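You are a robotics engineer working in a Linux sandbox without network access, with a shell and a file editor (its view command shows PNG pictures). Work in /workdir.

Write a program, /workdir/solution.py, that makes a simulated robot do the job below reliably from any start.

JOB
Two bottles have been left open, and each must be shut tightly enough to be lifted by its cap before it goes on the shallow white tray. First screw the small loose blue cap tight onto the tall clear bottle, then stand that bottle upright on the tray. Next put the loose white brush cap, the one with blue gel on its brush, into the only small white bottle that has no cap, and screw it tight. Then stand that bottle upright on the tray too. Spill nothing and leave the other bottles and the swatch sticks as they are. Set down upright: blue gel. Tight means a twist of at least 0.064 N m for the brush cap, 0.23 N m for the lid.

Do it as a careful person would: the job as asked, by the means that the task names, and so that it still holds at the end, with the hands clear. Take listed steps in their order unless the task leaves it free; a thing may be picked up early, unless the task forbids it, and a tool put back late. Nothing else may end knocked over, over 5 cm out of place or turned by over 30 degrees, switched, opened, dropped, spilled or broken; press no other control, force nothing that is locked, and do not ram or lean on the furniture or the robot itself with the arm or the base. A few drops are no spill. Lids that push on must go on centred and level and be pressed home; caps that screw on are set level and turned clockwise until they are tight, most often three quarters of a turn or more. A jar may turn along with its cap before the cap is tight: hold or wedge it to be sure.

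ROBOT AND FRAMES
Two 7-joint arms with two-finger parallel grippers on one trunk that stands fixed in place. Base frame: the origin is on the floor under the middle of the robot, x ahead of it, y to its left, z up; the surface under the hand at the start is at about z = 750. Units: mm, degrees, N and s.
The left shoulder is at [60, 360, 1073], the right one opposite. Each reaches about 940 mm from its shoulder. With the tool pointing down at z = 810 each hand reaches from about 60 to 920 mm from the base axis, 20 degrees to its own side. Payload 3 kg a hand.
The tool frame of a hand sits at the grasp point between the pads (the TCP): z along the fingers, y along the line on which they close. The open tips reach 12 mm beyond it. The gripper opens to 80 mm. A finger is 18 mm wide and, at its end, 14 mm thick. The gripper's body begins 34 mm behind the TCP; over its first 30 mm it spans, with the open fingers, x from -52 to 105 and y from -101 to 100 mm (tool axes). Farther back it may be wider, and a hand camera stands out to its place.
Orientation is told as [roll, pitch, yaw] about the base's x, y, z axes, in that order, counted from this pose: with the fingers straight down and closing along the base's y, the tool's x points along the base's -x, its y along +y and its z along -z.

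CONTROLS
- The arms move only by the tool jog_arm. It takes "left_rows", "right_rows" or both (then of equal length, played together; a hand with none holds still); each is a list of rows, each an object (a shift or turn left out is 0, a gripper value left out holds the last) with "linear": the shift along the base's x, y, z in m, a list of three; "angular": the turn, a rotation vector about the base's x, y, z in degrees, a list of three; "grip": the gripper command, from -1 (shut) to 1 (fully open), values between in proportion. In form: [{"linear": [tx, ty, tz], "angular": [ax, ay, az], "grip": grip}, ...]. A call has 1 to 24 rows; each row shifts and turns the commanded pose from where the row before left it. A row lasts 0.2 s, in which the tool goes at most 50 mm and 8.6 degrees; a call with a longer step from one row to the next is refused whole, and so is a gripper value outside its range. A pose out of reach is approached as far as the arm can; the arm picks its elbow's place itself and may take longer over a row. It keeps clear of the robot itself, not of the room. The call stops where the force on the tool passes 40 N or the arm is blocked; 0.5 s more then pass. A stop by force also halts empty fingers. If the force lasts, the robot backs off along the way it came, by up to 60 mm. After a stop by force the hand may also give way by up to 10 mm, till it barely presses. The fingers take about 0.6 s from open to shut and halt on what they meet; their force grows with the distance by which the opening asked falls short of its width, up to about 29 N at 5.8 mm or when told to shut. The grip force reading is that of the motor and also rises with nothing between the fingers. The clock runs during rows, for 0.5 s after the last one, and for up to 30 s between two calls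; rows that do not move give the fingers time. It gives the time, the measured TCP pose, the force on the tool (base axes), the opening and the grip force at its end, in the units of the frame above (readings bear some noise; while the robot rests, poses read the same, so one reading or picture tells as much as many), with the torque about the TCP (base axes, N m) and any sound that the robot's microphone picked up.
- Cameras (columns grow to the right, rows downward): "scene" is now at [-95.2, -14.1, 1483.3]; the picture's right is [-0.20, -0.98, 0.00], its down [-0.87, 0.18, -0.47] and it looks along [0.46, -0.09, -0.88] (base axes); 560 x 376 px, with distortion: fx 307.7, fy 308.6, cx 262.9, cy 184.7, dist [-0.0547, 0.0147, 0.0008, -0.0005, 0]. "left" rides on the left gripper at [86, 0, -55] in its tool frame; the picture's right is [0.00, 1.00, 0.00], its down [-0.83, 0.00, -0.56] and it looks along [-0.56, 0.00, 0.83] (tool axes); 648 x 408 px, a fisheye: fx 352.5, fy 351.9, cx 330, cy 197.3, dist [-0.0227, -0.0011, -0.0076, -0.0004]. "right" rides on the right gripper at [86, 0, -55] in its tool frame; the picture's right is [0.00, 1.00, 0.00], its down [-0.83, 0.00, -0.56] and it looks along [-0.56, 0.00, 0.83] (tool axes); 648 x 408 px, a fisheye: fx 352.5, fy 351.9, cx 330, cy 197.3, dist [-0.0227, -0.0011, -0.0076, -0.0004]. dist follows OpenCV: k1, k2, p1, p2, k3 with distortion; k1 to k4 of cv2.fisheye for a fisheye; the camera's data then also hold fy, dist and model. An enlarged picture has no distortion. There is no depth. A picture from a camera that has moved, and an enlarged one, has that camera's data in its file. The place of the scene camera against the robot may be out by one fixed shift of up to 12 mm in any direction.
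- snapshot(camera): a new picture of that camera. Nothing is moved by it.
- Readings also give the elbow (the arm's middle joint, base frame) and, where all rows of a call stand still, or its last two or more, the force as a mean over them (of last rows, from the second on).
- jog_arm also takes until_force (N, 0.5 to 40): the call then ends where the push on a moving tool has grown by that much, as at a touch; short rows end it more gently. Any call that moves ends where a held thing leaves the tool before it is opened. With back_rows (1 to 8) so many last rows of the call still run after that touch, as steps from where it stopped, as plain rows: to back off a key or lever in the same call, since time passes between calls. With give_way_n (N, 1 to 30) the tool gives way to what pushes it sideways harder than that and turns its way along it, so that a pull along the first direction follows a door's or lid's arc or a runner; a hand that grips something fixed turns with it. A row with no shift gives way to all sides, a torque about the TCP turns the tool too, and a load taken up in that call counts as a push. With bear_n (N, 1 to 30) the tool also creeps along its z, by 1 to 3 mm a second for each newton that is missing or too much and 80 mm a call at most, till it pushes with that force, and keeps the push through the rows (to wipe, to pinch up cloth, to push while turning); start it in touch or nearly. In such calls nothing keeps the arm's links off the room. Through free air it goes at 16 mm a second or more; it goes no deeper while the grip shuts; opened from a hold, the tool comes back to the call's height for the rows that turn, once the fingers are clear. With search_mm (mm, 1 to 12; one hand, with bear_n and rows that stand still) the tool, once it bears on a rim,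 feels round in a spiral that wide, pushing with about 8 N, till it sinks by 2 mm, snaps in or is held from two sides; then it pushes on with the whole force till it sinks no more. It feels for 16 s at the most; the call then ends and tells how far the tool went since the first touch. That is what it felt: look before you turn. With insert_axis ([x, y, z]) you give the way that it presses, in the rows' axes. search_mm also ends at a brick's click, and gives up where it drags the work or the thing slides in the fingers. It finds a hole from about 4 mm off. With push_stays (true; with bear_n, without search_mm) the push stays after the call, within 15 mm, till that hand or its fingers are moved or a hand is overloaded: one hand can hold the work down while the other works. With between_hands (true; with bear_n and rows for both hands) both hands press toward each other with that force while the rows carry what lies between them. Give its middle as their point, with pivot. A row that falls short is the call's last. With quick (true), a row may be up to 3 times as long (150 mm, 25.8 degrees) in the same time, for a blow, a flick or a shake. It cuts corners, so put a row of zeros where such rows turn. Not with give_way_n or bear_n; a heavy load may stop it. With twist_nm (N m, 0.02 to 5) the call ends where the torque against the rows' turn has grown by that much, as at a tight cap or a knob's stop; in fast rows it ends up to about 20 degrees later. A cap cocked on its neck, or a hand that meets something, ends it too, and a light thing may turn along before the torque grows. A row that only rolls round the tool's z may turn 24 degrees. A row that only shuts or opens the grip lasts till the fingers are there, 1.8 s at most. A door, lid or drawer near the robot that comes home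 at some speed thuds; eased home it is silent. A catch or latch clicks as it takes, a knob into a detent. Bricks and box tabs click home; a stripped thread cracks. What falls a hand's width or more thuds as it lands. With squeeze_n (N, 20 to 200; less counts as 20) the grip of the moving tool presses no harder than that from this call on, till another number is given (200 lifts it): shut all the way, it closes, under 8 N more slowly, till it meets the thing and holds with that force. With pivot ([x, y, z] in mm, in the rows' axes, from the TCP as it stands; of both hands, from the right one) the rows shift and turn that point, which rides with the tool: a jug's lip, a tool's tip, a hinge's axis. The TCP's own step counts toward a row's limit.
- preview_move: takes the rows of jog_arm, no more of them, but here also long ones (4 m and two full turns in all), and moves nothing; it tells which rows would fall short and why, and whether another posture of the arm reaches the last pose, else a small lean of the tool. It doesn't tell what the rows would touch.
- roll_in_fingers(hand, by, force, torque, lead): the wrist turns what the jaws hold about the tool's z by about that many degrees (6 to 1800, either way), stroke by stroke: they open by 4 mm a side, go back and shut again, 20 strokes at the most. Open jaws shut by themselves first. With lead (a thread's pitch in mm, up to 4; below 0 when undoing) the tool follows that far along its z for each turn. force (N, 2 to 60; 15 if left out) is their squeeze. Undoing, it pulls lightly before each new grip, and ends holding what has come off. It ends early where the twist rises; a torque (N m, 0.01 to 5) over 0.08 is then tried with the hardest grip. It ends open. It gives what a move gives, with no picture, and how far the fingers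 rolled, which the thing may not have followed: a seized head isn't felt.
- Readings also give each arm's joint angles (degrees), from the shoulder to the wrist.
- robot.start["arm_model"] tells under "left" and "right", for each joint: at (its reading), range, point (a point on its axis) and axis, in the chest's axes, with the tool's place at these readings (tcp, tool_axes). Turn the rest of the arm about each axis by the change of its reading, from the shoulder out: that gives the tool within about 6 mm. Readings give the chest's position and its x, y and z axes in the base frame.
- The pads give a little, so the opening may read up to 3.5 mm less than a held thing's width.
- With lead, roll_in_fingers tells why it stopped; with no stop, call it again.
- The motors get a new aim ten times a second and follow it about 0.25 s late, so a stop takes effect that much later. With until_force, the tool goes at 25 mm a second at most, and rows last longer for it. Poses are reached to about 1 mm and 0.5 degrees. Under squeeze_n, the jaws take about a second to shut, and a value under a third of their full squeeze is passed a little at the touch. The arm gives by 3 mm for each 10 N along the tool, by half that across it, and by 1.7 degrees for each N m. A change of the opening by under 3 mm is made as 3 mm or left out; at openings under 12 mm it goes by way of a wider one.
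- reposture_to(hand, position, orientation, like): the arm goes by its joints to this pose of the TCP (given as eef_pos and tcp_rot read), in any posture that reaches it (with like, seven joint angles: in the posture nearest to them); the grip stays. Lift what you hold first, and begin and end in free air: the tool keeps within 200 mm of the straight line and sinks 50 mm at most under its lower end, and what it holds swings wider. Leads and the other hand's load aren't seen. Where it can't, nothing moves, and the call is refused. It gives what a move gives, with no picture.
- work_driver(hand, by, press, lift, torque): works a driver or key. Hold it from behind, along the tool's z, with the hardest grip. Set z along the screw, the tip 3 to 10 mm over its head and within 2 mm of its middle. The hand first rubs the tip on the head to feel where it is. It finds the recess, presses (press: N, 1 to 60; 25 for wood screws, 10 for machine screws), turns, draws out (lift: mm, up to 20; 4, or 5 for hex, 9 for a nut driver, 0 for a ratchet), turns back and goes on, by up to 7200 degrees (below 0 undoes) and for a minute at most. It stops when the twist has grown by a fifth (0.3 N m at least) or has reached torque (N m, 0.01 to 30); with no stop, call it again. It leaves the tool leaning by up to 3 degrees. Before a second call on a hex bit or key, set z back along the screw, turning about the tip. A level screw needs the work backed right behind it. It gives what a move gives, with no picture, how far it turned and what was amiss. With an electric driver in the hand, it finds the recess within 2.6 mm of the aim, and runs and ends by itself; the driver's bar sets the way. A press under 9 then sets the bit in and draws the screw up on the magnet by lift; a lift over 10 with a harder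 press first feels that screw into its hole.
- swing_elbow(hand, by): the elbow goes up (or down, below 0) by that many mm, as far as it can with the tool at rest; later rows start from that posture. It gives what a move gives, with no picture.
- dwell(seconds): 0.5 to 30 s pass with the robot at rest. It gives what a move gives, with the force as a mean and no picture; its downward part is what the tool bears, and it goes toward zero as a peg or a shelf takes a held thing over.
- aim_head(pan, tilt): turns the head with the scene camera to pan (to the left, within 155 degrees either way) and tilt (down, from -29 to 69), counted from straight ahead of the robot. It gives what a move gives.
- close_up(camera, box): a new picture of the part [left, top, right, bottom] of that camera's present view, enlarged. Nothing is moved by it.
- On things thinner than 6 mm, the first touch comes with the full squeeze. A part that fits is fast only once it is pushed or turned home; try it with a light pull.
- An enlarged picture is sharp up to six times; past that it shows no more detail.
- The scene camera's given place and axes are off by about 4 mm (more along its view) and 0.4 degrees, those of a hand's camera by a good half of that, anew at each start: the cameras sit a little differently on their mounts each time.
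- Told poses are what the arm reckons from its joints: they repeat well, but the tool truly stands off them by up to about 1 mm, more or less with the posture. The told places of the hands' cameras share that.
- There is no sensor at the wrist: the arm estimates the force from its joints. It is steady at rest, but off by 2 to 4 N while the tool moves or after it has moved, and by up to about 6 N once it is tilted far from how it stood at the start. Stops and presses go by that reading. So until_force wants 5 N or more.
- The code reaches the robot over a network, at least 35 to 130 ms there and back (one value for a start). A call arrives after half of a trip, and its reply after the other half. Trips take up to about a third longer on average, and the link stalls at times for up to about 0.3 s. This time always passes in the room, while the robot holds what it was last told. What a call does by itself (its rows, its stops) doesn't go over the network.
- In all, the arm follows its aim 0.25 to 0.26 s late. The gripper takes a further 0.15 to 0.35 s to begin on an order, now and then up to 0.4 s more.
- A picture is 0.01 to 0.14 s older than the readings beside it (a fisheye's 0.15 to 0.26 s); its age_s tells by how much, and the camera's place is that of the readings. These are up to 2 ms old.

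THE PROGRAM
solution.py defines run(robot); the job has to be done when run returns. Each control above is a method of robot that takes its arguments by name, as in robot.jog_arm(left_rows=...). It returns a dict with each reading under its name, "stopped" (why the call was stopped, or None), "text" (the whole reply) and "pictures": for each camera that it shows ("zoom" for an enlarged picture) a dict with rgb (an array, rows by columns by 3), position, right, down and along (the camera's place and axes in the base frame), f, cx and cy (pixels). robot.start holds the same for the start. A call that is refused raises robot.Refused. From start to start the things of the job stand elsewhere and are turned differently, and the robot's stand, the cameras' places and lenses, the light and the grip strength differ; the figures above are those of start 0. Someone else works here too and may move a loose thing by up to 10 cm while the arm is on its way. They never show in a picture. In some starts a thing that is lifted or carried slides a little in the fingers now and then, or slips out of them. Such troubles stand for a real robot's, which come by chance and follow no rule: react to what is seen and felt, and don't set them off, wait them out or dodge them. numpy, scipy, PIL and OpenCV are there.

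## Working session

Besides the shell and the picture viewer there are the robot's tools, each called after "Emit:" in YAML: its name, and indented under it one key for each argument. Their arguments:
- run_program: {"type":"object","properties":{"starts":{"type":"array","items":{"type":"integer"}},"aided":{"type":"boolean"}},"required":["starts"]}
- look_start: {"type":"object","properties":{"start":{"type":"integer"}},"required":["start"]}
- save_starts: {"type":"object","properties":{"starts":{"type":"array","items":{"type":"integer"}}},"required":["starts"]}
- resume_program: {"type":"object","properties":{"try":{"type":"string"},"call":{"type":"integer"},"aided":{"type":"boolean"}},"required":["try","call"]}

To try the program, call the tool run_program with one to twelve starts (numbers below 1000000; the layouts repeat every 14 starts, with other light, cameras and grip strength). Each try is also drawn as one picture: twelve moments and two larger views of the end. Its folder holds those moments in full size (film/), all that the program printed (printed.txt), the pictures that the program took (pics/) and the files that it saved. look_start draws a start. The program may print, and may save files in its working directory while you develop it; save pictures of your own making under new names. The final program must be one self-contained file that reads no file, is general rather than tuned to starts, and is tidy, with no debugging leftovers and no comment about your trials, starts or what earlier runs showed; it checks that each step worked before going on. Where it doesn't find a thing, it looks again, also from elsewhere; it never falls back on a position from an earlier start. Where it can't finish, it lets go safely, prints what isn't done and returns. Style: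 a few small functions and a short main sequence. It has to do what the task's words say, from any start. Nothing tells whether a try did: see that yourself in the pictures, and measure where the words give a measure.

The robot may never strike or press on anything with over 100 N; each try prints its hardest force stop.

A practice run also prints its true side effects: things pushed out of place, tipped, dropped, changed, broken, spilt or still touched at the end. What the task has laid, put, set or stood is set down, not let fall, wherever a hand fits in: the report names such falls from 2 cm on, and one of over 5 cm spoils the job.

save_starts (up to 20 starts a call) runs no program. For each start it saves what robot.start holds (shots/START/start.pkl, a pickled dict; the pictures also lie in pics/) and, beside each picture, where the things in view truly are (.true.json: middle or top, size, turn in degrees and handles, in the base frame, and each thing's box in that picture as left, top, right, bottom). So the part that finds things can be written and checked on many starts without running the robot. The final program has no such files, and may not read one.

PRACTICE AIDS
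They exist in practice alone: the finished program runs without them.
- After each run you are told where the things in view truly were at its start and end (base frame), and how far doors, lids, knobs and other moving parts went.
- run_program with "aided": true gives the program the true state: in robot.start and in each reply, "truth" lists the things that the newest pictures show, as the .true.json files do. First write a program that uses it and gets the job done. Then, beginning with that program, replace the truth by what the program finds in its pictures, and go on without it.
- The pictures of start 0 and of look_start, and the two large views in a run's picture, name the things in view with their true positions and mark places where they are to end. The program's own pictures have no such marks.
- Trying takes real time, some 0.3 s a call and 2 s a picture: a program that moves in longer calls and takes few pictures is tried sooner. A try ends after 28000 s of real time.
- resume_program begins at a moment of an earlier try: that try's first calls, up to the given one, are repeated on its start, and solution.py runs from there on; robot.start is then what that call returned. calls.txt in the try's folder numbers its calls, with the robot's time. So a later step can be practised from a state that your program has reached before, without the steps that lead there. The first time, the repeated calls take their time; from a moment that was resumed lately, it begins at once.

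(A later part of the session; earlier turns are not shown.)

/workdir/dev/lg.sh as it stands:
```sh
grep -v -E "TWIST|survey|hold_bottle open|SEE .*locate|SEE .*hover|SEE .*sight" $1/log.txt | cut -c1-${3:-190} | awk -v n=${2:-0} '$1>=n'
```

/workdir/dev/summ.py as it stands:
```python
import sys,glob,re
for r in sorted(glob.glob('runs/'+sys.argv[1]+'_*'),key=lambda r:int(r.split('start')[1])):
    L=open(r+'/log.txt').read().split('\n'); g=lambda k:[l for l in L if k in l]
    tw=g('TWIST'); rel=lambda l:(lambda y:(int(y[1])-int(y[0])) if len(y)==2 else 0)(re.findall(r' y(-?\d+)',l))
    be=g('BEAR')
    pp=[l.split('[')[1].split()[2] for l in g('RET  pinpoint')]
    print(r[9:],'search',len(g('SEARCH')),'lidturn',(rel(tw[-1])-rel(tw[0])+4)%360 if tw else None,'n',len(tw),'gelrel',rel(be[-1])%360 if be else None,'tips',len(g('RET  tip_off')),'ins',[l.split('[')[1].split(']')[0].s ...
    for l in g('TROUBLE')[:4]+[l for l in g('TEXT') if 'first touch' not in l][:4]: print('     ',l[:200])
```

Emit:
run_program:
  starts: [106,107,108,109,110,111,112,113]
  aided: true

```text
start 106: the program ran to its end; ended at 512 s after 413 calls; force stops 0; side effects: none; picture: runs/020_start106/film.png
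truly, at the start (base frame, mm): cleanser refill bottle middle [380.0, -27.0, 824.0], turned -138.0 degrees; white swatch tray middle [314.0, -286.0, 756.0], turned -117.0 degrees; blue gel bottle middle [654.0, 211.0, 777.0], turned -4.0 degrees; drill switch middle [535.0, -259.0, 773.0], slid to 0.0 (shut 0.0, open 7.0); remover dispenser lid middle [692.0, -175.0, 850.0], turned to 0.0 degrees (shut 0.0, open 125.0); nail drill middle [535.0, -270.0, 760.0], turned -90.0 degrees; brush cap middle [681.0, 154.0, 793.0], turned -117.0 degrees; cleanser dispenser lid middle [682.0, -75.0, 850.0], turned to 0.0 degrees (shut 0.0, open 125.0); glass brush dish middle [605.0, -215.0, 768.0], turned -90.0 degrees; lint-free wipe middle [539.0, -141.0, 750.0], its own corners [[511.0, -106.0, 750.0], [505.0, -168.0, 751.0], [567.0, -176.0, 750.0], [573.0, -114.0, 751.0]], 100% lying open; brush cap middle [578.0, 226.0, 760.0], turned -47.0 degrees; buffing block middle [595.0, -310.0, 762.0], turned -86.0 degrees; drill bit middle [535.0, -355.0, 760.0], turned to -0.0 degrees (shut 0.0, open 360.0); brush cap middle [694.0, 101.0, 793.0], turned -50.0 degrees; green swatch stick middle [581.0, 187.0, 753.0], turned -177.0 degrees; remover dispenser middle [695.0, -175.0, 800.0], turned -90.0 degrees
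truly, at the end (base frame, mm): cleanser refill bottle middle [291.0, -332.0, 828.0], turned -142.0 degrees; white swatch tray middle [314.0, -286.0, 756.0], turned -117.0 degrees; blue gel bottle middle [337.0, -244.0, 780.0], turned 57.0 degrees; lid middle [291.0, -332.0, 897.0], turned 127.0 degrees; dusting brush middle [580.0, -450.0, 787.0], turned -90.0 degrees; ninety-nine second button middle [675.0, 559.0, 843.0], slid to -0.0 (shut 0.0, open 2.0); emery board middle [515.0, -455.0, 752.0], turned -89.0 degrees; sixty second button middle [675.0, 595.0, 843.0], slid to -0.0 (shut 0.0, open 2.0); thirty second button middle [675.0, 631.0, 843.0], slid to -0.0 (shut 0.0, open 2.0); yellow swatch stick middle [595.0, 426.0, 753.0], turned 179.0 degrees; brush pot middle [665.0, -425.0, 793.0], turned -90.0 degrees; drill bit middle [535.0, -355.0, 760.0], turned to -0.0 degrees (shut 0.0, open 360.0); gel curing lamp middle [730.0, 595.0, 796.0], turned -90.0 degrees; brush cap middle [337.0, -244.0, 796.0], turned -92.0 degrees; buffing block middle [595.0, -310.0, 762.0], turned -86.0 degrees; curing lamp tray middle [707.0, 595.0, 762.0], slid to 0.0 (shut 0.0, open 125.0)
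truly, parts that move: drill switch slides from 0 (shut) to 7 (open) mm: 0 at the start, 0 to 0 on the way, 0 at the end; remover dispenser lid turns from 0 (shut) to 125 (open) degrees: 0 at the start, 0 to 0 on the way, 0 at the end; cleanser dispenser lid turns from 0 (shut) to 125 (open) degrees: 0 at the start, 0 to 0 on the way, 0 at the end; drill bit turns from 0 (shut) to 360 (open) degrees: -0 at the start, -0 to -0 on the way, -0 at the end; ninety-nine second button slides from 0 (shut) to 2 (open) mm: -0 at the start, -0 to -0 on the way, -0 at the end; sixty second button slides from 0 (shut) to 2 (open) mm: -0 at the start, -0 to -0 on the way, -0 at the end; thirty second button slides from 0 (shut) to 2 (open) mm: -0 at the start, -0 to -0 on the way, -0 at the end; curing lamp tray slides from 0 (shut) to 125 (open) mm: 0 at the start, 0 to 0 on the way, 0 at the end
Both bottles are shut and on the tray.

start 107: the program ran to its end; ended at 524 s after 423 calls; force stops 0; side effects: none; picture: runs/020_start107/film.png
truly, at the start (base frame, mm): cleanser refill bottle middle [383.0, -39.0, 824.0], turned 38.0 degrees; white swatch tray middle [387.0, -210.0, 756.0], turned 100.0 degrees; blue gel bottle middle [704.0, 161.0, 777.0], turned -4.0 degrees; cleanser dispenser lid middle [732.0, -125.0, 850.0], turned to 0.0 degrees (shut 0.0, open 125.0); remover dispenser lid middle [742.0, -225.0, 850.0], turned to 0.0 degrees (shut 0.0, open 125.0); lint-free wipe middle [589.0, -191.0, 750.0], its own corners [[561.0, -156.0, 750.0], [555.0, -218.0, 751.0], [617.0, -226.0, 750.0], [623.0, -164.0, 751.0]], 100% lying open; drill switch middle [585.0, -309.0, 773.0], slid to 0.0 (shut 0.0, open 7.0); lint-free wipe middle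 [606.0, -116.0, 750.0], its own corners [[572.0, -87.0, 750.0], [578.0, -149.0, 750.0], [640.0, -145.0, 750.0], [634.0, -83.0, 750.0]], 100% lying open; nail drill middle [585.0, -320.0, 760.0], turned -90.0 degrees; glass brush dish middle [655.0, -265.0, 768.0], turned -90.0 degrees; cleanser dispenser middle [735.0, -125.0, 800.0], turned -90.0 degrees; remover dispenser middle [745.0, -225.0, 800.0], turned -90.0 degrees; purple swatch stick middle [626.0, -35.0, 753.0], turned -178.0 degrees; brush cap middle [775.0, 225.0, 793.0], turned -102.0 degrees; orange swatch stick middle [632.0, -3.0, 753.0], turned 178.0 degrees; buffing block middle [645.0, -360.0, 762.0], turned -86.0 degrees
truly, at the end (base frame, mm): cleanser refill bottle middle [394.0, -255.0, 828.0], turned 37.0 degrees; white swatch tray middle [387.0, -210.0, 756.0], turned 100.0 degrees; blue gel bottle middle [376.0, -157.0, 780.0], turned 61.0 degrees; dusting brush middle [630.0, -500.0, 787.0], turned -90.0 degrees; emery board middle [565.0, -505.0, 752.0], turned -89.0 degrees; lid middle [394.0, -255.0, 897.0], turned 147.0 degrees; ninety-nine second button middle [725.0, 509.0, 843.0], slid to -0.0 (shut 0.0, open 2.0); drill bit middle [585.0, -405.0, 760.0], turned to -0.0 degrees (shut 0.0, open 360.0); sixty second button middle [725.0, 545.0, 843.0], slid to -0.0 (shut 0.0, open 2.0); thirty second button middle [725.0, 581.0, 843.0], slid to -0.0 (shut 0.0, open 2.0); brush pot middle [715.0, -475.0, 793.0], turned -90.0 degrees; yellow swatch stick middle [645.0, 376.0, 753.0], turned 179.0 degrees; drill switch middle [585.0, -309.0, 773.0], slid to 0.0 (shut 0.0, open 7.0); buffing block middle [645.0, -360.0, 762.0], turned -86.0 degrees; nail drill middle [585.0, -320.0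, 760.0], turned -90.0 degrees
truly, parts that move: cleanser dispenser lid turns from 0 (shut) to 125 (open) degrees: 0 at the start, 0 to 0 on the way, 0 at the end; remover dispenser lid turns from 0 (shut) to 125 (open) degrees: 0 at the start, 0 to 0 on the way, 0 at the end; drill switch slides from 0 (shut) to 7 (open) mm: 0 at the start, 0 to 0 on the way, 0 at the end; drill bit turns from 0 (shut) to 360 (open) degrees: -0 at the start, -0 to -0 on the way, -0 at the end; ninety-nine second button slides from 0 (shut) to 2 (open) mm: -0 at the start, -0 to -0 on the way, -0 at the end; sixty second button slides from 0 (shut) to 2 (open) mm: -0 at the start, -0 to -0 on the way, -0 at the end; thirty second button slides from 0 (shut) to 2 (open) mm: -0 at the start, -0 to -0 on the way, -0 at the end
Both bottles are shut and on the tray.

start 108: the program ran to its end; ended at 506 s after 407 calls; force stops 0; side effects: none; picture: runs/020_start108/film.png
truly, at the start (base frame, mm): cleanser refill bottle middle [421.0, 64.0, 824.0], turned 111.0 degrees; white swatch tray middle [366.0, -94.0, 756.0], turned -93.0 degrees; blue gel bottle middle [654.0, 261.0, 777.0], turned -4.0 degrees; remover dispenser lid middle [692.0, -125.0, 850.0], turned to 0.0 degrees (shut 0.0, open 125.0); cleanser dispenser lid middle [682.0, -25.0, 850.0], turned to 0.0 degrees (shut 0.0, open 125.0); remover dispenser middle [695.0, -125.0, 800.0], turned -90.0 degrees; glass brush dish middle [605.0, -165.0, 768.0], turned -90.0 degrees; drill switch middle [535.0, -209.0, 773.0], slid to 0.0 (shut 0.0, open 7.0); cleanser dispenser middle [685.0, -25.0, 800.0], turned -90.0 degrees; buffing block middle [595.0, -260.0, 762.0], turned -86.0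 degrees; nail drill middle [535.0, -220.0, 760.0], turned -90.0 degrees; nail art brush middle [647.0, -253.0, 754.0], turned -87.0 degrees; mixer cup middle [835.0, -60.0, 816.0], slid to -0.0 (shut 0.0, open 4.0); mixer switch middle [793.0, -60.0, 785.0], turned to -12.0 degrees (shut -12.0, open 12.0); brush pot middle [665.0, -375.0, 793.0], turned -90.0 degrees; lint-free wipe middle [539.0, -91.0, 750.0], its own corners [[511.0, -56.0, 750.0], [505.0, -118.0, 751.0], [567.0, -126.0, 750.0], [573.0, -64.0, 751.0]], 100% lying open
truly, at the end (base frame, mm): cleanser refill bottle middle [364.0, -141.0, 828.0], turned 111.0 degrees; white swatch tray middle [366.0, -94.0, 756.0], turned -93.0 degrees; blue gel bottle middle [368.0, -42.0, 780.0], turned 57.0 degrees; dusting brush middle [580.0, -400.0, 787.0], turned -90.0 degrees; ninety-nine second button middle [675.0, 609.0, 843.0], slid to -0.0 (shut 0.0, open 2.0); yellow swatch stick middle [595.0, 476.0, 753.0], turned 179.0 degrees; emery board middle [515.0, -405.0, 752.0], turned -89.0 degrees; sixty second button middle [675.0, 645.0, 843.0], slid to -0.0 (shut 0.0, open 2.0); thirty second button middle [675.0, 681.0, 843.0], slid to -0.0 (shut 0.0, open 2.0); brush pot middle [665.0, -375.0, 793.0], turned -90.0 degrees; drill bit middle [535.0, -305.0, 760.0], turned to -0.0 degrees (shut 0.0, open 360.0); blue swatch stick middle [636.0, 342.0, 753.0], turned -119.0 degrees; brush cap middle [765.0, 455.0, 793.0], turned -102.0 degrees; brush cap middle [725.0, 326.0, 793.0], turned -102.0 degrees; gel curing lamp middle [730.0, 645.0, 796.0], turned -90.0 degrees; green swatch stick middle [582.0, 237.0, 753.0], turned -177.0 degrees
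truly, parts that move: remover dispenser lid turns from 0 (shut) to 125 (open) degrees: 0 at the start, 0 to 0 on the way, 0 at the end; cleanser dispenser lid turns from 0 (shut) to 125 (open) degrees: 0 at the start, 0 to 0 on the way, 0 at the end; drill switch slides from 0 (shut) to 7 (open) mm: 0 at the start, 0 to 0 on the way, 0 at the end; mixer cup slides from 0 (shut) to 4 (open) mm: -0 at the start, -0 to -0 on the way, -0 at the end; mixer switch turns from -12 (shut) to 12 (open) degrees: -12 at the start, -12 to -12 on the way, -12 at the end; ninety-nine second button slides from 0 (shut) to 2 (open) mm: -0 at the start, -0 to -0 on the way, -0 at the end; sixty second button slides from 0 (shut) to 2 (open) mm: -0 at the start, -0 to -0 on the way, -0 at the end; thirty second button slides from 0 (shut) to 2 (open) mm: -0 at the start, -0 to -0 on the way, -0 at the end
Both bottles are shut and on the tray.

start 109: the program ran to its end; ended at 525 s after 401 calls; force stops 0; side effects: none; picture: runs/020_start109/film.png
truly, at the start (base frame, mm): cleanser refill bottle middle [445.0, 41.0, 824.0], turned -162.0 degrees; white swatch tray middle [364.0, -247.0, 756.0], turned 159.0 degrees; blue gel bottle middle [654.0, 261.0, 777.0], turned -4.0 degrees; remover dispenser lid middle [692.0, -125.0, 850.0], turned to 0.0 degrees (shut 0.0, open 125.0); remover dispenser middle [695.0, -125.0, 800.0], turned -90.0 degrees; cleanser dispenser lid middle [682.0, -25.0, 850.0], turned to 0.0 degrees (shut 0.0, open 125.0); brush cap middle [681.0, 204.0, 793.0], turned -117.0 degrees; buffing block middle [595.0, -260.0, 762.0], turned -86.0 degrees; brush pot middle [665.0, -375.0, 793.0], turned -90.0 degrees; brush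 cap middle [578.0, 276.0, 760.0], turned -47.0 degrees; nail art brush middle [647.0, -253.0, 754.0], turned -87.0 degrees; brush cap middle [725.0, 326.0, 793.0], turned -102.0 degrees; glass brush dish middle [605.0, -165.0, 768.0], turned -90.0 degrees; drill switch middle [535.0, -209.0, 773.0], slid to 0.0 (shut 0.0, open 7.0); green swatch stick middle [581.0, 237.0, 753.0], turned -177.0 degrees; dusting brush middle [580.0, -400.0, 787.0], turned -90.0 degrees
truly, at the end (base frame, mm): cleanser refill bottle middle [322.0, -232.0, 828.0], turned -165.0 degrees; white swatch tray middle [364.0, -247.0, 756.0], turned 159.0 degrees; blue gel bottle middle [416.0, -269.0, 780.0], turned 55.0 degrees; dusting brush middle [580.0, -400.0, 787.0], turned -90.0 degrees; ninety-nine second button middle [675.0, 609.0, 843.0], slid to -0.0 (shut 0.0, open 2.0); yellow swatch stick middle [595.0, 476.0, 753.0], turned 179.0 degrees; emery board middle [515.0, -405.0, 752.0], turned -89.0 degrees; sixty second button middle [675.0, 645.0, 843.0], slid to -0.0 (shut 0.0, open 2.0); thirty second button middle [675.0, 681.0, 843.0], slid to -0.0 (shut 0.0, open 2.0); lid middle [322.0, -232.0, 897.0], turned 103.0 degrees; brush cap middle [416.0, -269.0, 796.0], turned -94.0 degrees; brush pot middle [665.0, -375.0, 793.0], turned -90.0 degrees; drill bit middle [535.0, -305.0, 760.0], turned to -0.0 degrees (shut 0.0, open 360.0); blue swatch stick middle [636.0, 342.0, 753.0], turned -119.0 degrees; brush cap middle [765.0, 455.0, 793.0], turned -102.0 degrees; brush cap middle [725.0, 326.0, 793.0], turned -102.0 degrees
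truly, parts that move: remover dispenser lid turns from 0 (shut) to 125 (open) degrees: 0 at the start, 0 to 0 on the way, 0 at the end; cleanser dispenser lid turns from 0 (shut) to 125 (open) degrees: 0 at the start, 0 to 0 on the way, 0 at the end; drill switch slides from 0 (shut) to 7 (open) mm: 0 at the start, 0 to 0 on the way, 0 at the end; drill bit turns from 0 (shut) to 360 (open) degrees: -0 at the start, -0 to -0 on the way, -0 at the end; tips drawer slides from 0 (shut) to 115 (open) mm: 0 at the start, 0 to 0 on the way, 0 at the end; ninety-nine second button slides from 0 (shut) to 2 (open) mm: -0 at the start, -0 to -0 on the way, -0 at the end; sixty second button slides from 0 (shut) to 2 (open) mm: -0 at the start, -0 to -0 on the way, -0 at the end; thirty second button slides from 0 (shut) to 2 (open) mm: -0 at the start, -0 to -0 on the way, -0 at the end
Both bottles are shut and on the tray.

start 110: the program ran to its end; ended at 518 s after 407 calls; force stops 0; side effects: none; picture: runs/020_start110/film.png
truly, at the start (base frame, mm): cleanser refill bottle middle [361.0, 5.0, 824.0], turned -90.0 degrees; white swatch tray middle [304.0, -243.0, 756.0], turned 101.0 degrees; blue gel bottle middle [654.0, 261.0, 777.0], turned -4.0 degrees; remover dispenser lid middle [692.0, -125.0, 850.0], turned to 0.0 degrees (shut 0.0, open 125.0); cleanser dispenser lid middle [682.0, -25.0, 850.0], turned to 0.0 degrees (shut 0.0, open 125.0); remover dispenser middle [695.0, -125.0, 800.0], turned -90.0 degrees; brush cap middle [681.0, 204.0, 793.0], turned -117.0 degrees; cleanser dispenser middle [685.0, -25.0, 800.0], turned -90.0 degrees; brush cap middle [578.0, 276.0, 760.0], turned -47.0 degrees; glass brush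 dish middle [605.0, -165.0, 768.0], turned -90.0 degrees; drill switch middle [535.0, -209.0, 773.0], slid to 0.0 (shut 0.0, open 7.0); green swatch stick middle [581.0, 237.0, 753.0], turned -177.0 degrees; lint-free wipe middle [539.0, -91.0, 750.0], its own corners [[511.0, -56.0, 750.0], [505.0, -118.0, 751.0], [567.0, -126.0, 750.0], [573.0, -64.0, 751.0]], 100% lying open; brush cap middle [694.0, 151.0, 793.0], turned -50.0 degrees; nail drill middle [535.0, -220.0, 760.0], turned -90.0 degrees; lint-free wipe middle [556.0, -16.0, 750.0], its own corners [[522.0, 13.0, 750.0], [528.0, -49.0, 750.0], [590.0, -45.0, 750.0], [584.0, 17.0, 750.0]], 100% lying open
truly, at the end (base frame, mm): cleanser refill bottle middle [315.0, -289.0, 828.0], turned -90.0 degrees; white swatch tray middle [304.0, -243.0, 756.0], turned 101.0 degrees; blue gel bottle middle [290.0, -193.0, 780.0], turned 64.0 degrees; lid middle [315.0, -289.0, 898.0], turned 144.0 degrees; dusting brush middle [580.0, -400.0, 787.0], turned -90.0 degrees; ninety-nine second button middle [675.0, 609.0, 843.0], slid to -0.0 (shut 0.0, open 2.0); yellow swatch stick middle [595.0, 476.0, 753.0], turned 179.0 degrees; emery board middle [515.0, -405.0, 752.0], turned -89.0 degrees; sixty second button middle [675.0, 645.0, 843.0], slid to -0.0 (shut 0.0, open 2.0); thirty second button middle [675.0, 681.0, 843.0], slid to -0.0 (shut 0.0, open 2.0); brush pot middle [665.0, -375.0, 793.0], turned -90.0 degrees; drill bit middle [535.0, -305.0, 760.0], turned to -0.0 degrees (shut 0.0, open 360.0); blue swatch stick middle [636.0, 342.0, 753.0], turned -119.0 degrees; brush cap middle [765.0, 455.0, 793.0], turned -102.0 degrees; brush cap middle [725.0, 326.0, 793.0], turned -102.0 degrees; gel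 curing lamp middle [730.0, 645.0, 796.0], turned -90.0 degrees
truly, parts that move: remover dispenser lid turns from 0 (shut) to 125 (open) degrees: 0 at the start, 0 to 0 on the way, 0 at the end; cleanser dispenser lid turns from 0 (shut) to 125 (open) degrees: 0 at the start, 0 to 0 on the way, 0 at the end; drill switch slides from 0 (shut) to 7 (open) mm: 0 at the start, 0 to 0 on the way, 0 at the end; ninety-nine second button slides from 0 (shut) to 2 (open) mm: -0 at the start, -0 to -0 on the way, -0 at the end; mixer switch turns from -12 (shut) to 12 (open) degrees: -12 at the start, -12 to -12 on the way, -12 at the end; sixty second button slides from 0 (shut) to 2 (open) mm: -0 at the start, -0 to -0 on the way, -0 at the end; thirty second button slides from 0 (shut) to 2 (open) mm: -0 at the start, -0 to -0 on the way, -0 at the end; drill bit turns from 0 (shut) to 360 (open) degrees: -0 at the start, -0 to -0 on the way, -0 at the end
Both bottles are shut and on the tray.

start 111: the program ran to its end; ended at 528 s after 402 calls; force stops 0; side effects: none; picture: runs/020_start111/film.png
truly, at the start (base frame, mm): cleanser refill bottle middle [512.0, -15.0, 824.0], turned 25.0 degrees; white swatch tray middle [364.0, -207.0, 756.0], turned -107.0 degrees; blue gel bottle middle [704.0, 211.0, 777.0], turned -4.0 degrees; remover dispenser lid middle [742.0, -175.0, 850.0], turned to 0.0 degrees (shut 0.0, open 125.0); brush cap middle [628.0, 226.0, 760.0], turned -47.0 degrees; drill switch middle [585.0, -259.0, 773.0], slid to 0.0 (shut 0.0, open 7.0); green swatch stick middle [631.0, 187.0, 753.0], turned -177.0 degrees; cleanser dispenser lid middle [732.0, -75.0, 850.0], turned to 0.0 degrees (shut 0.0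, open 125.0); brush cap middle [731.0, 154.0, 793.0], turned -117.0 degrees; nail drill middle [585.0, -270.0, 760.0], turned -90.0 degrees; lid middle [400.0, 130.0, 758.0], turned -90.0 degrees; blue swatch stick middle [686.0, 292.0, 753.0], turned -119.0 degrees; glass brush dish middle [655.0, -215.0, 768.0], turned -90.0 degrees; brush cap middle [775.0, 275.0, 793.0], turned -102.0 degrees; buffing block middle [645.0, -310.0, 762.0], turned -86.0 degrees; lint-free wipe middle [589.0, -141.0, 750.0], its own corners [[561.0, -106.0, 750.0], [555.0, -168.0, 751.0], [617.0, -176.0, 750.0], [623.0, -114.0, 751.0]], 100% lying open
truly, at the end (base frame, mm): cleanser refill bottle middle [352.0, -251.0, 828.0], turned 23.0 degrees; white swatch tray middle [364.0, -207.0, 756.0], turned -107.0 degrees; blue gel bottle middle [382.0, -154.0, 780.0], turned 64.0 degrees; dusting brush middle [630.0, -450.0, 787.0], turned -90.0 degrees; emery board middle [565.0, -455.0, 752.0], turned -89.0 degrees; lid middle [352.0, -251.0, 898.0], turned 108.0 degrees; ninety-nine second button middle [725.0, 559.0, 843.0], slid to -0.0 (shut 0.0, open 2.0); sixty second button middle [725.0, 595.0, 843.0], slid to -0.0 (shut 0.0, open 2.0); yellow swatch stick middle [645.0, 426.0, 753.0], turned 179.0 degrees; thirty second button middle [725.0, 631.0, 843.0], slid to -0.0 (shut 0.0, open 2.0); drill bit middle [585.0, -355.0, 760.0], turned to -0.0 degrees (shut 0.0, open 360.0); brush pot middle [715.0, -425.0, 793.0], turned -90.0 degrees; buffing block middle [645.0, -310.0, 762.0], turned -86.0 degrees
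truly, parts that move: remover dispenser lid turns from 0 (shut) to 125 (open) degrees: 0 at the start, 0 to 0 on the way, 0 at the end; drill switch slides from 0 (shut) to 7 (open) mm: 0 at the start, 0 to 0 on the way, 0 at the end; cleanser dispenser lid turns from 0 (shut) to 125 (open) degrees: 0 at the start, 0 to 0 on the way, 0 at the end; ninety-nine second button slides from 0 (shut) to 2 (open) mm: -0 at the start, -0 to -0 on the way, -0 at the end; drill bit turns from 0 (shut) to 360 (open) degrees: -0 at the start, -0 to -0 on the way, -0 at the end; sixty second button slides from 0 (shut) to 2 (open) mm: -0 at the start, -0 to -0 on the way, -0 at the end; thirty second button slides from 0 (shut) to 2 (open) mm: -0 at the start, -0 to -0 on the way, -0 at the end
Both bottles are shut and on the tray.

start 112: the program ran to its end; ended at 508 s after 417 calls; force stops 0; side effects: none; picture: runs/020_start112/film.png
truly, at the start (base frame, mm): cleanser refill bottle middle [369.0, 104.0, 824.0], turned 104.0 degrees; white swatch tray middle [385.0, -39.0, 756.0], turned 3.0 degrees; blue gel bottle middle [704.0, 261.0, 777.0], turned -4.0 degrees; yellow swatch stick middle [645.0, 476.0, 753.0], turned 179.0 degrees; brush cap middle [628.0, 276.0, 760.0], turned -47.0 degrees; blue swatch stick middle [686.0, 342.0, 753.0], turned -119.0 degrees; green swatch stick middle [631.0, 237.0, 753.0], turned -177.0 degrees; ninety-nine second button middle [725.0, 609.0, 843.0], slid to -0.0 (shut 0.0, open 2.0); brush cap middle [775.0, 326.0, 793.0], turned -102.0 degrees; lint-free wipe middle [589.0, -91.0, 750.0], its own corners [[561.0, -56.0, 750.0], [555.0, -118.0, 751.0], [617.0, -126.0, 750.0], [623.0, -64.0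, 751.0]], 100% lying open; drill switch middle [585.0, -209.0, 773.0], slid to 0.0 (shut 0.0, open 7.0); brush cap middle [731.0, 204.0, 793.0], turned -117.0 degrees; flowered work mat middle [708.0, 270.0, 751.0], turned -90.0 degrees; lint-free wipe middle [606.0, -16.0, 750.0], its own corners [[572.0, 13.0, 750.0], [578.0, -48.0, 750.0], [640.0, -45.0, 750.0], [634.0, 17.0, 750.0]], 100% lying open; lid middle [400.0, 180.0, 758.0], turned -90.0 degrees; sixty second button middle [725.0, 645.0, 843.0], slid to -0.0 (shut 0.0, open 2.0)
truly, at the end (base frame, mm): cleanser refill bottle middle [340.0, -44.0, 828.0], turned 101.0 degrees; white swatch tray middle [385.0, -39.0, 756.0], turned 3.0 degrees; blue gel bottle middle [438.0, -38.0, 780.0], turned 59.0 degrees; dusting brush middle [630.0, -400.0, 787.0], turned -90.0 degrees; emery board middle [565.0, -405.0, 752.0], turned -89.0 degrees; yellow swatch stick middle [645.0, 476.0, 753.0], turned 179.0 degrees; ninety-nine second button middle [725.0, 609.0, 843.0], slid to -0.0 (shut 0.0, open 2.0); sixty second button middle [725.0, 645.0, 843.0], slid to -0.0 (shut 0.0, open 2.0); thirty second button middle [725.0, 681.0, 843.0], slid to -0.0 (shut 0.0, open 2.0); drill bit middle [585.0, -305.0, 760.0], turned to -0.0 degrees (shut 0.0, open 360.0); brush pot middle [715.0, -375.0, 793.0], turned -90.0 degrees; blue swatch stick middle [686.0, 342.0, 753.0], turned -119.0 degrees
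truly, parts that move: ninety-nine second button slides from 0 (shut) to 2 (open) mm: -0 at the start, -0 to -0 on the way, -0 at the end; drill switch slides from 0 (shut) to 7 (open) mm: 0 at the start, 0 to 0 on the way, 0 at the end; sixty second button slides from 0 (shut) to 2 (open) mm: -0 at the start, -0 to -0 on the way, -0 at the end; cleanser dispenser lid turns from 0 (shut) to 125 (open) degrees: 0 at the start, 0 to 0 on the way, 0 at the end; remover dispenser lid turns from 0 (shut) to 125 (open) degrees: 0 at the start, 0 to 0 on the way, 0 at the end; thirty second button slides from 0 (shut) to 2 (open) mm: -0 at the start, -0 to -0 on the way, -0 at the end; drill bit turns from 0 (shut) to 360 (open) degrees: -0 at the start, -0 to -0 on the way, -0 at the end
Both bottles are shut and on the tray.

start 113: the program ran to its end; ended at 708 s after 542 calls; force stops 0; side effects: none; picture: runs/020_start113/film.png
truly, at the start (base frame, mm): cleanser refill bottle middle [451.0, 18.0, 824.0], turned 153.0 degrees; white swatch tray middle [374.0, -210.0, 756.0], turned -143.0 degrees; blue gel bottle middle [704.0, 261.0, 777.0], turned -4.0 degrees; remover dispenser lid middle [742.0, -125.0, 850.0], turned to 0.0 degrees (shut 0.0, open 125.0); cleanser dispenser lid middle [732.0, -25.0, 850.0], turned to 0.0 degrees (shut 0.0, open 125.0); drill switch middle [585.0, -209.0, 773.0], slid to 0.0 (shut 0.0, open 7.0); lint-free wipe middle [589.0, -91.0, 750.0], its own corners [[561.0, -56.0, 750.0], [555.0, -118.0, 751.0], [617.0, -126.0, 750.0], [623.0, -64.0, 751.0]], 100% lying open; lid middle [400.0, 180.0, 758.0], turned -90.0 degrees; nail drill middle [585.0, -220.0, 760.0], turned -90.0 degrees; glass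 brush dish middle [655.0, -165.0, 768.0], turned -90.0 degrees; lint-free wipe middle [606.0, -16.0, 750.0], its own corners [[572.0, 13.0, 750.0], [578.0, -48.0, 750.0], [640.0, -45.0, 750.0], [634.0, 17.0, 750.0]], 100% lying open; brush cap middle [628.0, 276.0, 760.0], turned -47.0 degrees; remover dispenser middle [746.0, -125.0, 800.0], turned -90.0 degrees; green swatch stick middle [631.0, 237.0, 753.0], turned -177.0 degrees; cleanser dispenser middle [736.0, -25.0, 800.0], turned -90.0 degrees; buffing block middle [645.0, -260.0, 762.0], turned -86.0 degrees
truly, at the end (base frame, mm): cleanser refill bottle middle [339.0, -238.0, 828.0], turned 149.0 degrees; white swatch tray middle [374.0, -210.0, 756.0], turned -143.0 degrees; blue gel bottle middle [416.0, -180.0, 780.0], turned 52.0 degrees; dusting brush middle [630.0, -400.0, 787.0], turned -90.0 degrees; emery board middle [565.0, -405.0, 752.0], turned -89.0 degrees; lid middle [339.0, -238.0, 897.0], turned 116.0 degrees; yellow swatch stick middle [645.0, 476.0, 753.0], turned 179.0 degrees; ninety-nine second button middle [725.0, 609.0, 843.0], slid to -0.0 (shut 0.0, open 2.0); sixty second button middle [725.0, 645.0, 843.0], slid to -0.0 (shut 0.0, open 2.0); thirty second button middle [725.0, 681.0, 843.0], slid to -0.0 (shut 0.0, open 2.0); drill bit middle [585.0, -305.0, 760.0], turned to -0.0 degrees (shut 0.0, open 360.0); brush pot middle [715.0, -375.0, 793.0], turned -90.0 degrees; blue swatch stick middle [686.0, 342.0, 753.0], turned -119.0 degrees
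truly, parts that move: remover dispenser lid turns from 0 (shut) to 125 (open) degrees: 0 at the start, 0 to 0 on the way, 0 at the end; cleanser dispenser lid turns from 0 (shut) to 125 (open) degrees: 0 at the start, 0 to 0 on the way, 0 at the end; drill switch slides from 0 (shut) to 7 (open) mm: 0 at the start, 0 to 0 on the way, 0 at the end; ninety-nine second button slides from 0 (shut) to 2 (open) mm: -0 at the start, -0 to -0 on the way, -0 at the end; sixty second button slides from 0 (shut) to 2 (open) mm: -0 at the start, -0 to -0 on the way, -0 at the end; thirty second button slides from 0 (shut) to 2 (open) mm: -0 at the start, -0 to -0 on the way, -0 at the end; drill bit turns from 0 (shut) to 360 (open) degrees: -0 at the start, -0 to -0 on the way, -0 at the end
Could not put the lid on the clear bottle: a thing slipped out of the fingers.
Could not stand the gel bottle on the tray: a thing slipped out of the fingers.
Both bottles are shut and on the tray.
```

```bash
cd /workdir; python3 dev/summ.py 020; sh dev/lg.sh runs/020_start113 0 200 | head -70
```

```text
start106 search 1 lidturn 270 n 69 gelrel 149 tips 2 ins ['841.2', '814.2'] z 893.9 897.8 832.4 830.4 828.8 828.7 828.6 828.4 828.8 831.5 miss 0
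start107 search 0 lidturn 271 n 70 gelrel 151 tips 2 ins ['848.7', '827.1'] z 893.8 898.5 837.1 831.9 830.2 829.4 828.5 828.1 828.4 831.5 miss 0
start108 search 1 lidturn 266 n 67 gelrel 149 tips 2 ins ['841.3', '820.9'] z 893.8 897.6 832.3 830.4 828.8 828.5 828.8 828.6 828.6 831.3 miss 0
start109 search 1 lidturn 271 n 70 gelrel 149 tips 2 ins ['844.4', '817.1'] z 893.3 897.4 832.3 830.3 828.6 828.5 828.2 828.4 828.4 831. miss 0
start110 search 1 lidturn 265 n 69 gelrel 149 tips 2 ins ['843.8', '816.9'] z 893.6 897.6 832.3 830.4 828.9 828.4 828.4 828.3 828.4 831.3 miss 0
start111 search 1 lidturn 263 n 68 gelrel 149 tips 2 ins ['840.6', '814.0'] z 893.3 897.5 832.2 830.5 828.3 828.5 828.3 828.3 828.9 831.4 miss 0
start112 search 1 lidturn 271 n 69 gelrel 149 tips 4 ins ['841.9', '815.2'] z 893.8 897.9 832.4 830.5 829. 829. 828.7 828.3 828.9 831.3 miss 0
start113 search 0 lidturn 270 n 68 gelrel 149 tips 3 ins ['841.6', '815.3'] z 893.6 898. 832.4 830.7 828.7 828.6 828.7 828.4 828.5 829. 831.6 miss 4
      79 94.7 TROUBLE put_lid_on/pick_lid a thing slipped out of the fingers
      463 598.8 TROUBLE place_gel_bottle a thing slipped out of the fingers
      79 94.7 TEXT jog_arm put_lid_on/pick_lid ['stopped in row 4 (left hand): the held thing left the tool; the commanded pose is now the measured one']
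      463 598.8 TEXT jog_arm place_gel_bottle ['stopped in row 5 (left hand): the held thing left the tool; the commanded pose is now the measured one']
41 46.3 SEE  put_lid_on/calibrate open clear bottle 0.60 [455.   21.1 881.    0. ] | bottle [451.0, 18.0, 824.0] y153 t0
41 46.3 RET  calibrate None (array([-1.4, -1.2,  3.6]), array([-2.7, -3.4,  0. ]), array([452.3,  17.8, 881. ,   0. ]), '| bottle [451.0, 18.0, 824.0] y153 t0')
69 80.2 GRIP put_lid_on/hold_bottle [452.1  17.7 820.9] 52.5 38.0
78 93.4 GRIP put_lid_on/pick_lid [401.7 179.9 764.3] 26.9 37.8
79 94.7 TEXT jog_arm put_lid_on/pick_lid ['stopped in row 4 (left hand): the held thing left the tool; the commanded pose is now the measured one']
79 94.7 TROUBLE put_lid_on/pick_lid a thing slipped out of the fingers
111 138.5 SEE  put_lid_on/calibrate open clear bottle 0.60 [453.3  16.9 881.    0. ] | bottle [452.0, 17.0, 824.0] y151 t0
111 138.5 RET  calibrate None (array([-0.9, -1.1,  3.2]), array([-2.8, -3.4,  0. ]), array([453.2,  16.9, 881. ,   0. ]), '| bottle [452.0, 17.0, 824.0] y151 t0')
134 169.6 GRIP put_lid_on/hold_bottle [453.   16.9 820.5] 52.5 38.5
141 179.1 GRIP put_lid_on/pick_lid [383.  168.5 764.3] 26.6 37.7
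142 181.7 RET  pick_lid [0.  0.  6.3] 
147 187.3 SEE  put_lid_on/seat_lid open clear bottle 0.58 [454.5  16.8 881.    0. ] | bottle [453.0, 17.0, 824.0] y150 t0
149 191.4 TOUCH put_lid_on/seat_lid True [453.9, 16.8, 902.7] [1.9, 0.1, -0.4] | lid [453.0, 16.0, 897.0] y26 t0
150 191.4 SEE  put_lid_on/seat_lid/seated blue lid 0.50 [454.7  16.1 896.6   0. ] | lid [453.0, 16.0, 897.0] y26 t0
151 191.4 SEE  put_lid_on/seat_lid/seated blue lid 0.50 [454.7  16.1 896.6   0. ] | lid [453.0, 16.0, 897.0] y26 t0
203 240.2 SEE  tighten_lid/regrasp_lid shut clear bottle 0.74 [454.3  15.9 895.    0. ] | lid [453.0, 16.0, 894.0] y-166 t0
206 244.9 GRIP tighten_lid/regrasp_lid [454.1  15.8 900.7] 26.6 38.3
254 298.9 RET  pinpoint [454.3  16.2 893.6   0. ] 
258 304.6 GRIP place_clear_bottle [454.1  16.3 895.8] 27.6 37.9
262 315.2 TOUCH place_clear_bottle True [339.9, -238.8, 900.1] [-0.5, -0.7, 0.0] | lid [339.0, -238.0, 898.0] y116 t0
270 323.5 RET  pinpoint [ 340.4 -238.4  898.     0. ] 
310 381.9 GRIP pick_brush [615.2 262.6 768.7] 17.1 37.1
312 387.1 RET  pick_brush [35.5 -0.  40.3] 
321 399.8 SEE  insert_brush/tip_offset open gel bottle 0.46 [703.9 261.7 797.3   0. ] | gel [704.0, 261.0, 777.0] y-4 t0
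321 399.8 SEE  insert_brush/tip_offset brush tip 0.36 [704.1 260.6 825.6   0. ] | brush [705.0, 260.0, 853.0] y27 t1
322 399.8 SEE  insert_brush/tip_offset open gel bottle 0.66 [705.3 260.6 797.4   0. ] | gel [704.0, 261.0, 777.0] y-4 t0
322 399.8 SEE  insert_brush/tip_offset brush tip 0.55 [705.5 260.7 818.6   0. ] | brush [705.0, 260.0, 853.0] y27 t1
322 399.8 RET  tip_offset [ 0.8 -0.5 21.2] 
325 403.0 SEE  insert_brush/tip_offset open gel bottle 0.47 [703.9 261.7 797.3   0. ] | gel [704.0, 261.0, 777.0] y-4 t0
325 403.0 SEE  insert_brush/tip_offset brush tip 0.31 [703.6 260.7 819.1   0. ] | brush [704.0, 260.0, 847.0] y27 t1
326 403.0 SEE  insert_brush/tip_offset open gel bottle 0.64 [705.3 260.6 797.6   0. ] | gel [704.0, 261.0, 777.0] y-4 t0
326 403.0 SEE  insert_brush/tip_offset brush tip 0.54 [704.5 260.8 812.7   0. ] | brush [704.0, 260.0, 847.0] y27 t1
326 403.0 RET  tip_offset [-0.  -0.6 15. ] 
330 406.8 SEE  insert_brush/tip_offset open gel bottle 0.47 [703.9 261.6 797.3   0. ] | gel [704.0, 261.0, 777.0] y-4 t0
330 406.8 SEE  insert_brush/tip_offset brush tip 0.32 [703.7 261.7 819.3   0. ] | brush [704.0, 261.0, 847.0] y27 t1
331 406.8 SEE  insert_brush/tip_offset open gel bottle 0.64 [705.3 260.6 797.6   0. ] | gel [704.0, 261.0, 777.0] y-4 t0
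331 406.8 SEE  insert_brush/tip_offset brush tip 0.54 [704.6 261.6 812.6   0. ] | brush [704.0, 261.0, 847.0] y27 t1
331 406.8 RET  tip_offset [-0.   0.3 15. ] 
332 410.4 TOUCH insert_brush False [698.6, 267.1, 841.6] [-0.4, 0.4, -2.0] | brush [704.0, 261.0, 824.0] y27 t1
333 413.3 TOUCH insert_brush True [698.9, 266.9, 815.3] [0.8, 1.7, -1.0] | brush [704.0, 261.0, 798.0] y27 t1
349 434.7 RET  pinpoint [705.  261.1 832.4   0. ] 
353 441.3 GRIP tighten_brush [704.9 261.  820. ] 17.8 38.4
354 446.8 BEAR 8 [706.5, 260.8, 819.3] [0.5, 0.0, 6.6] | brush [707.0, 261.0, 796.0] y-115 t0 | gel [707.0, 261.0, 777.0] y-10 t0
355 451.8 BEAR 8 [706.8, 261.0, 818.5] [0.1, 0.5, 7.7] | brush [707.0, 261.0, 795.0] y116 t0 | gel [707.0, 261.0, 777.0] y-11 t0
363 460.3 RET  pinpoint [708.6 260.9 830.7   0. ] 
372 470.9 GRIP tighten_brush [708.4 261.2 819.6] 17.8 37.9
373 476.3 BEAR 8 [709.5, 259.9, 818.5] [0.5, -0.9, 6.1] | brush [710.0, 261.0, 794.0] y-24 t0 | gel [710.0, 261.0, 777.0] y-17 t0
374 481.3 BEAR 8 [709.6, 259.7, 817.7] [0.7, -0.7, 7.4] | brush [710.0, 259.0, 794.0] y-154 t0 | gel [710.0, 259.0, 777.0] y-24 t0
382 489.8 RET  pinpoint [711.5 259.  828.7   0. ] 
391 500.5 GRIP tighten_brush [712.  258.4 819.8] 17.8 37.5
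392 505.4 BEAR 8 [712.8, 257.4, 819.1] [0.1, -2.9, 7.7] | brush [713.0, 257.0, 794.0] y86 t1 | gel [713.0, 257.0, 777.0] y-139 t0
400 514.0 RET  pinpoint [714.6 256.7 828.6   0. ] 
405 521.1 GRIP tighten_brush [715.1 256.7 819.7] 17.8 37.6
406 525.0 BEAR 15 [717.8, 254.9, 819.3] [1.2, -2.6, 15.4] | brush [717.0, 256.0, 793.0] y-4 t1 | gel [718.0, 255.0, 777.0] y145 t0
414 534.4 RET  pinpoint [719.1 255.4 828.7   0. ] 
423 544.9 GRIP tighten_brush [718.8 255.7 820.2] 17.8 38.1
424 548.7 BEAR 28 [723.6, 253.3, 819.7] [-0.6, -1.3, 27.8] | brush [723.0, 253.0, 793.0] y-94 t1 | gel [724.0, 253.0, 777.0] y55 t0
432 558.3 RET  pinpoint [725.9 252.4 828.4   0. ] 
452 585.7 RET  pinpoint [725.7 252.8 828.5   0. ] 
461 596.1 GRIP place_gel_bottle [726.2 253.2 820.3] 17.5 37.4
463 598.8 TEXT jog_arm place_gel_bottle ['stopped in row 5 (left hand): the held thing left the tool; the commanded pose is now the measured one']
463 598.8 TROUBLE place_gel_bottle a thing slipped out of the fingers
487 628.8 MISS place_gel_bottle/pinpoint/sights shut gel bottle 0.04 [737.  258.6 828.5   0. ] | brush [685.0, 255.0, 794.0] y-97 t2
490 632.4 MISS place_gel_bottle/pinpoint/sights shut gel bottle 0.00 None | brush [685.0, 255.0, 794.0] y-97 t2
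493 635.7 MISS place_gel_bottle/pinpoint/sights shut gel bottle 0.00 None | brush [685.0, 255.0, 794.0] y-97 t2
496 639.3 MISS place_gel_bottle/pinpoint/sights shut gel bottle 0.00 None | brush [685.0, 255.0, 794.0] y-97 t2
511 660.2 RET  pinpoint [686.3 256.4 829.    0. ] 
520 670.8 GRIP place_gel_bottle [685.7 256.9 820.4] 17.5 38.0
525 685.3 TOUCH place_gel_bottle True [417.5, -177.5, 823.0] [0.8, -0.5, 0.4] | brush [417.0, -179.0, 797.0] y-97 t2
533 692.9 RET  pinpoint [ 417.4 -180.   831.6    0. ] 
```

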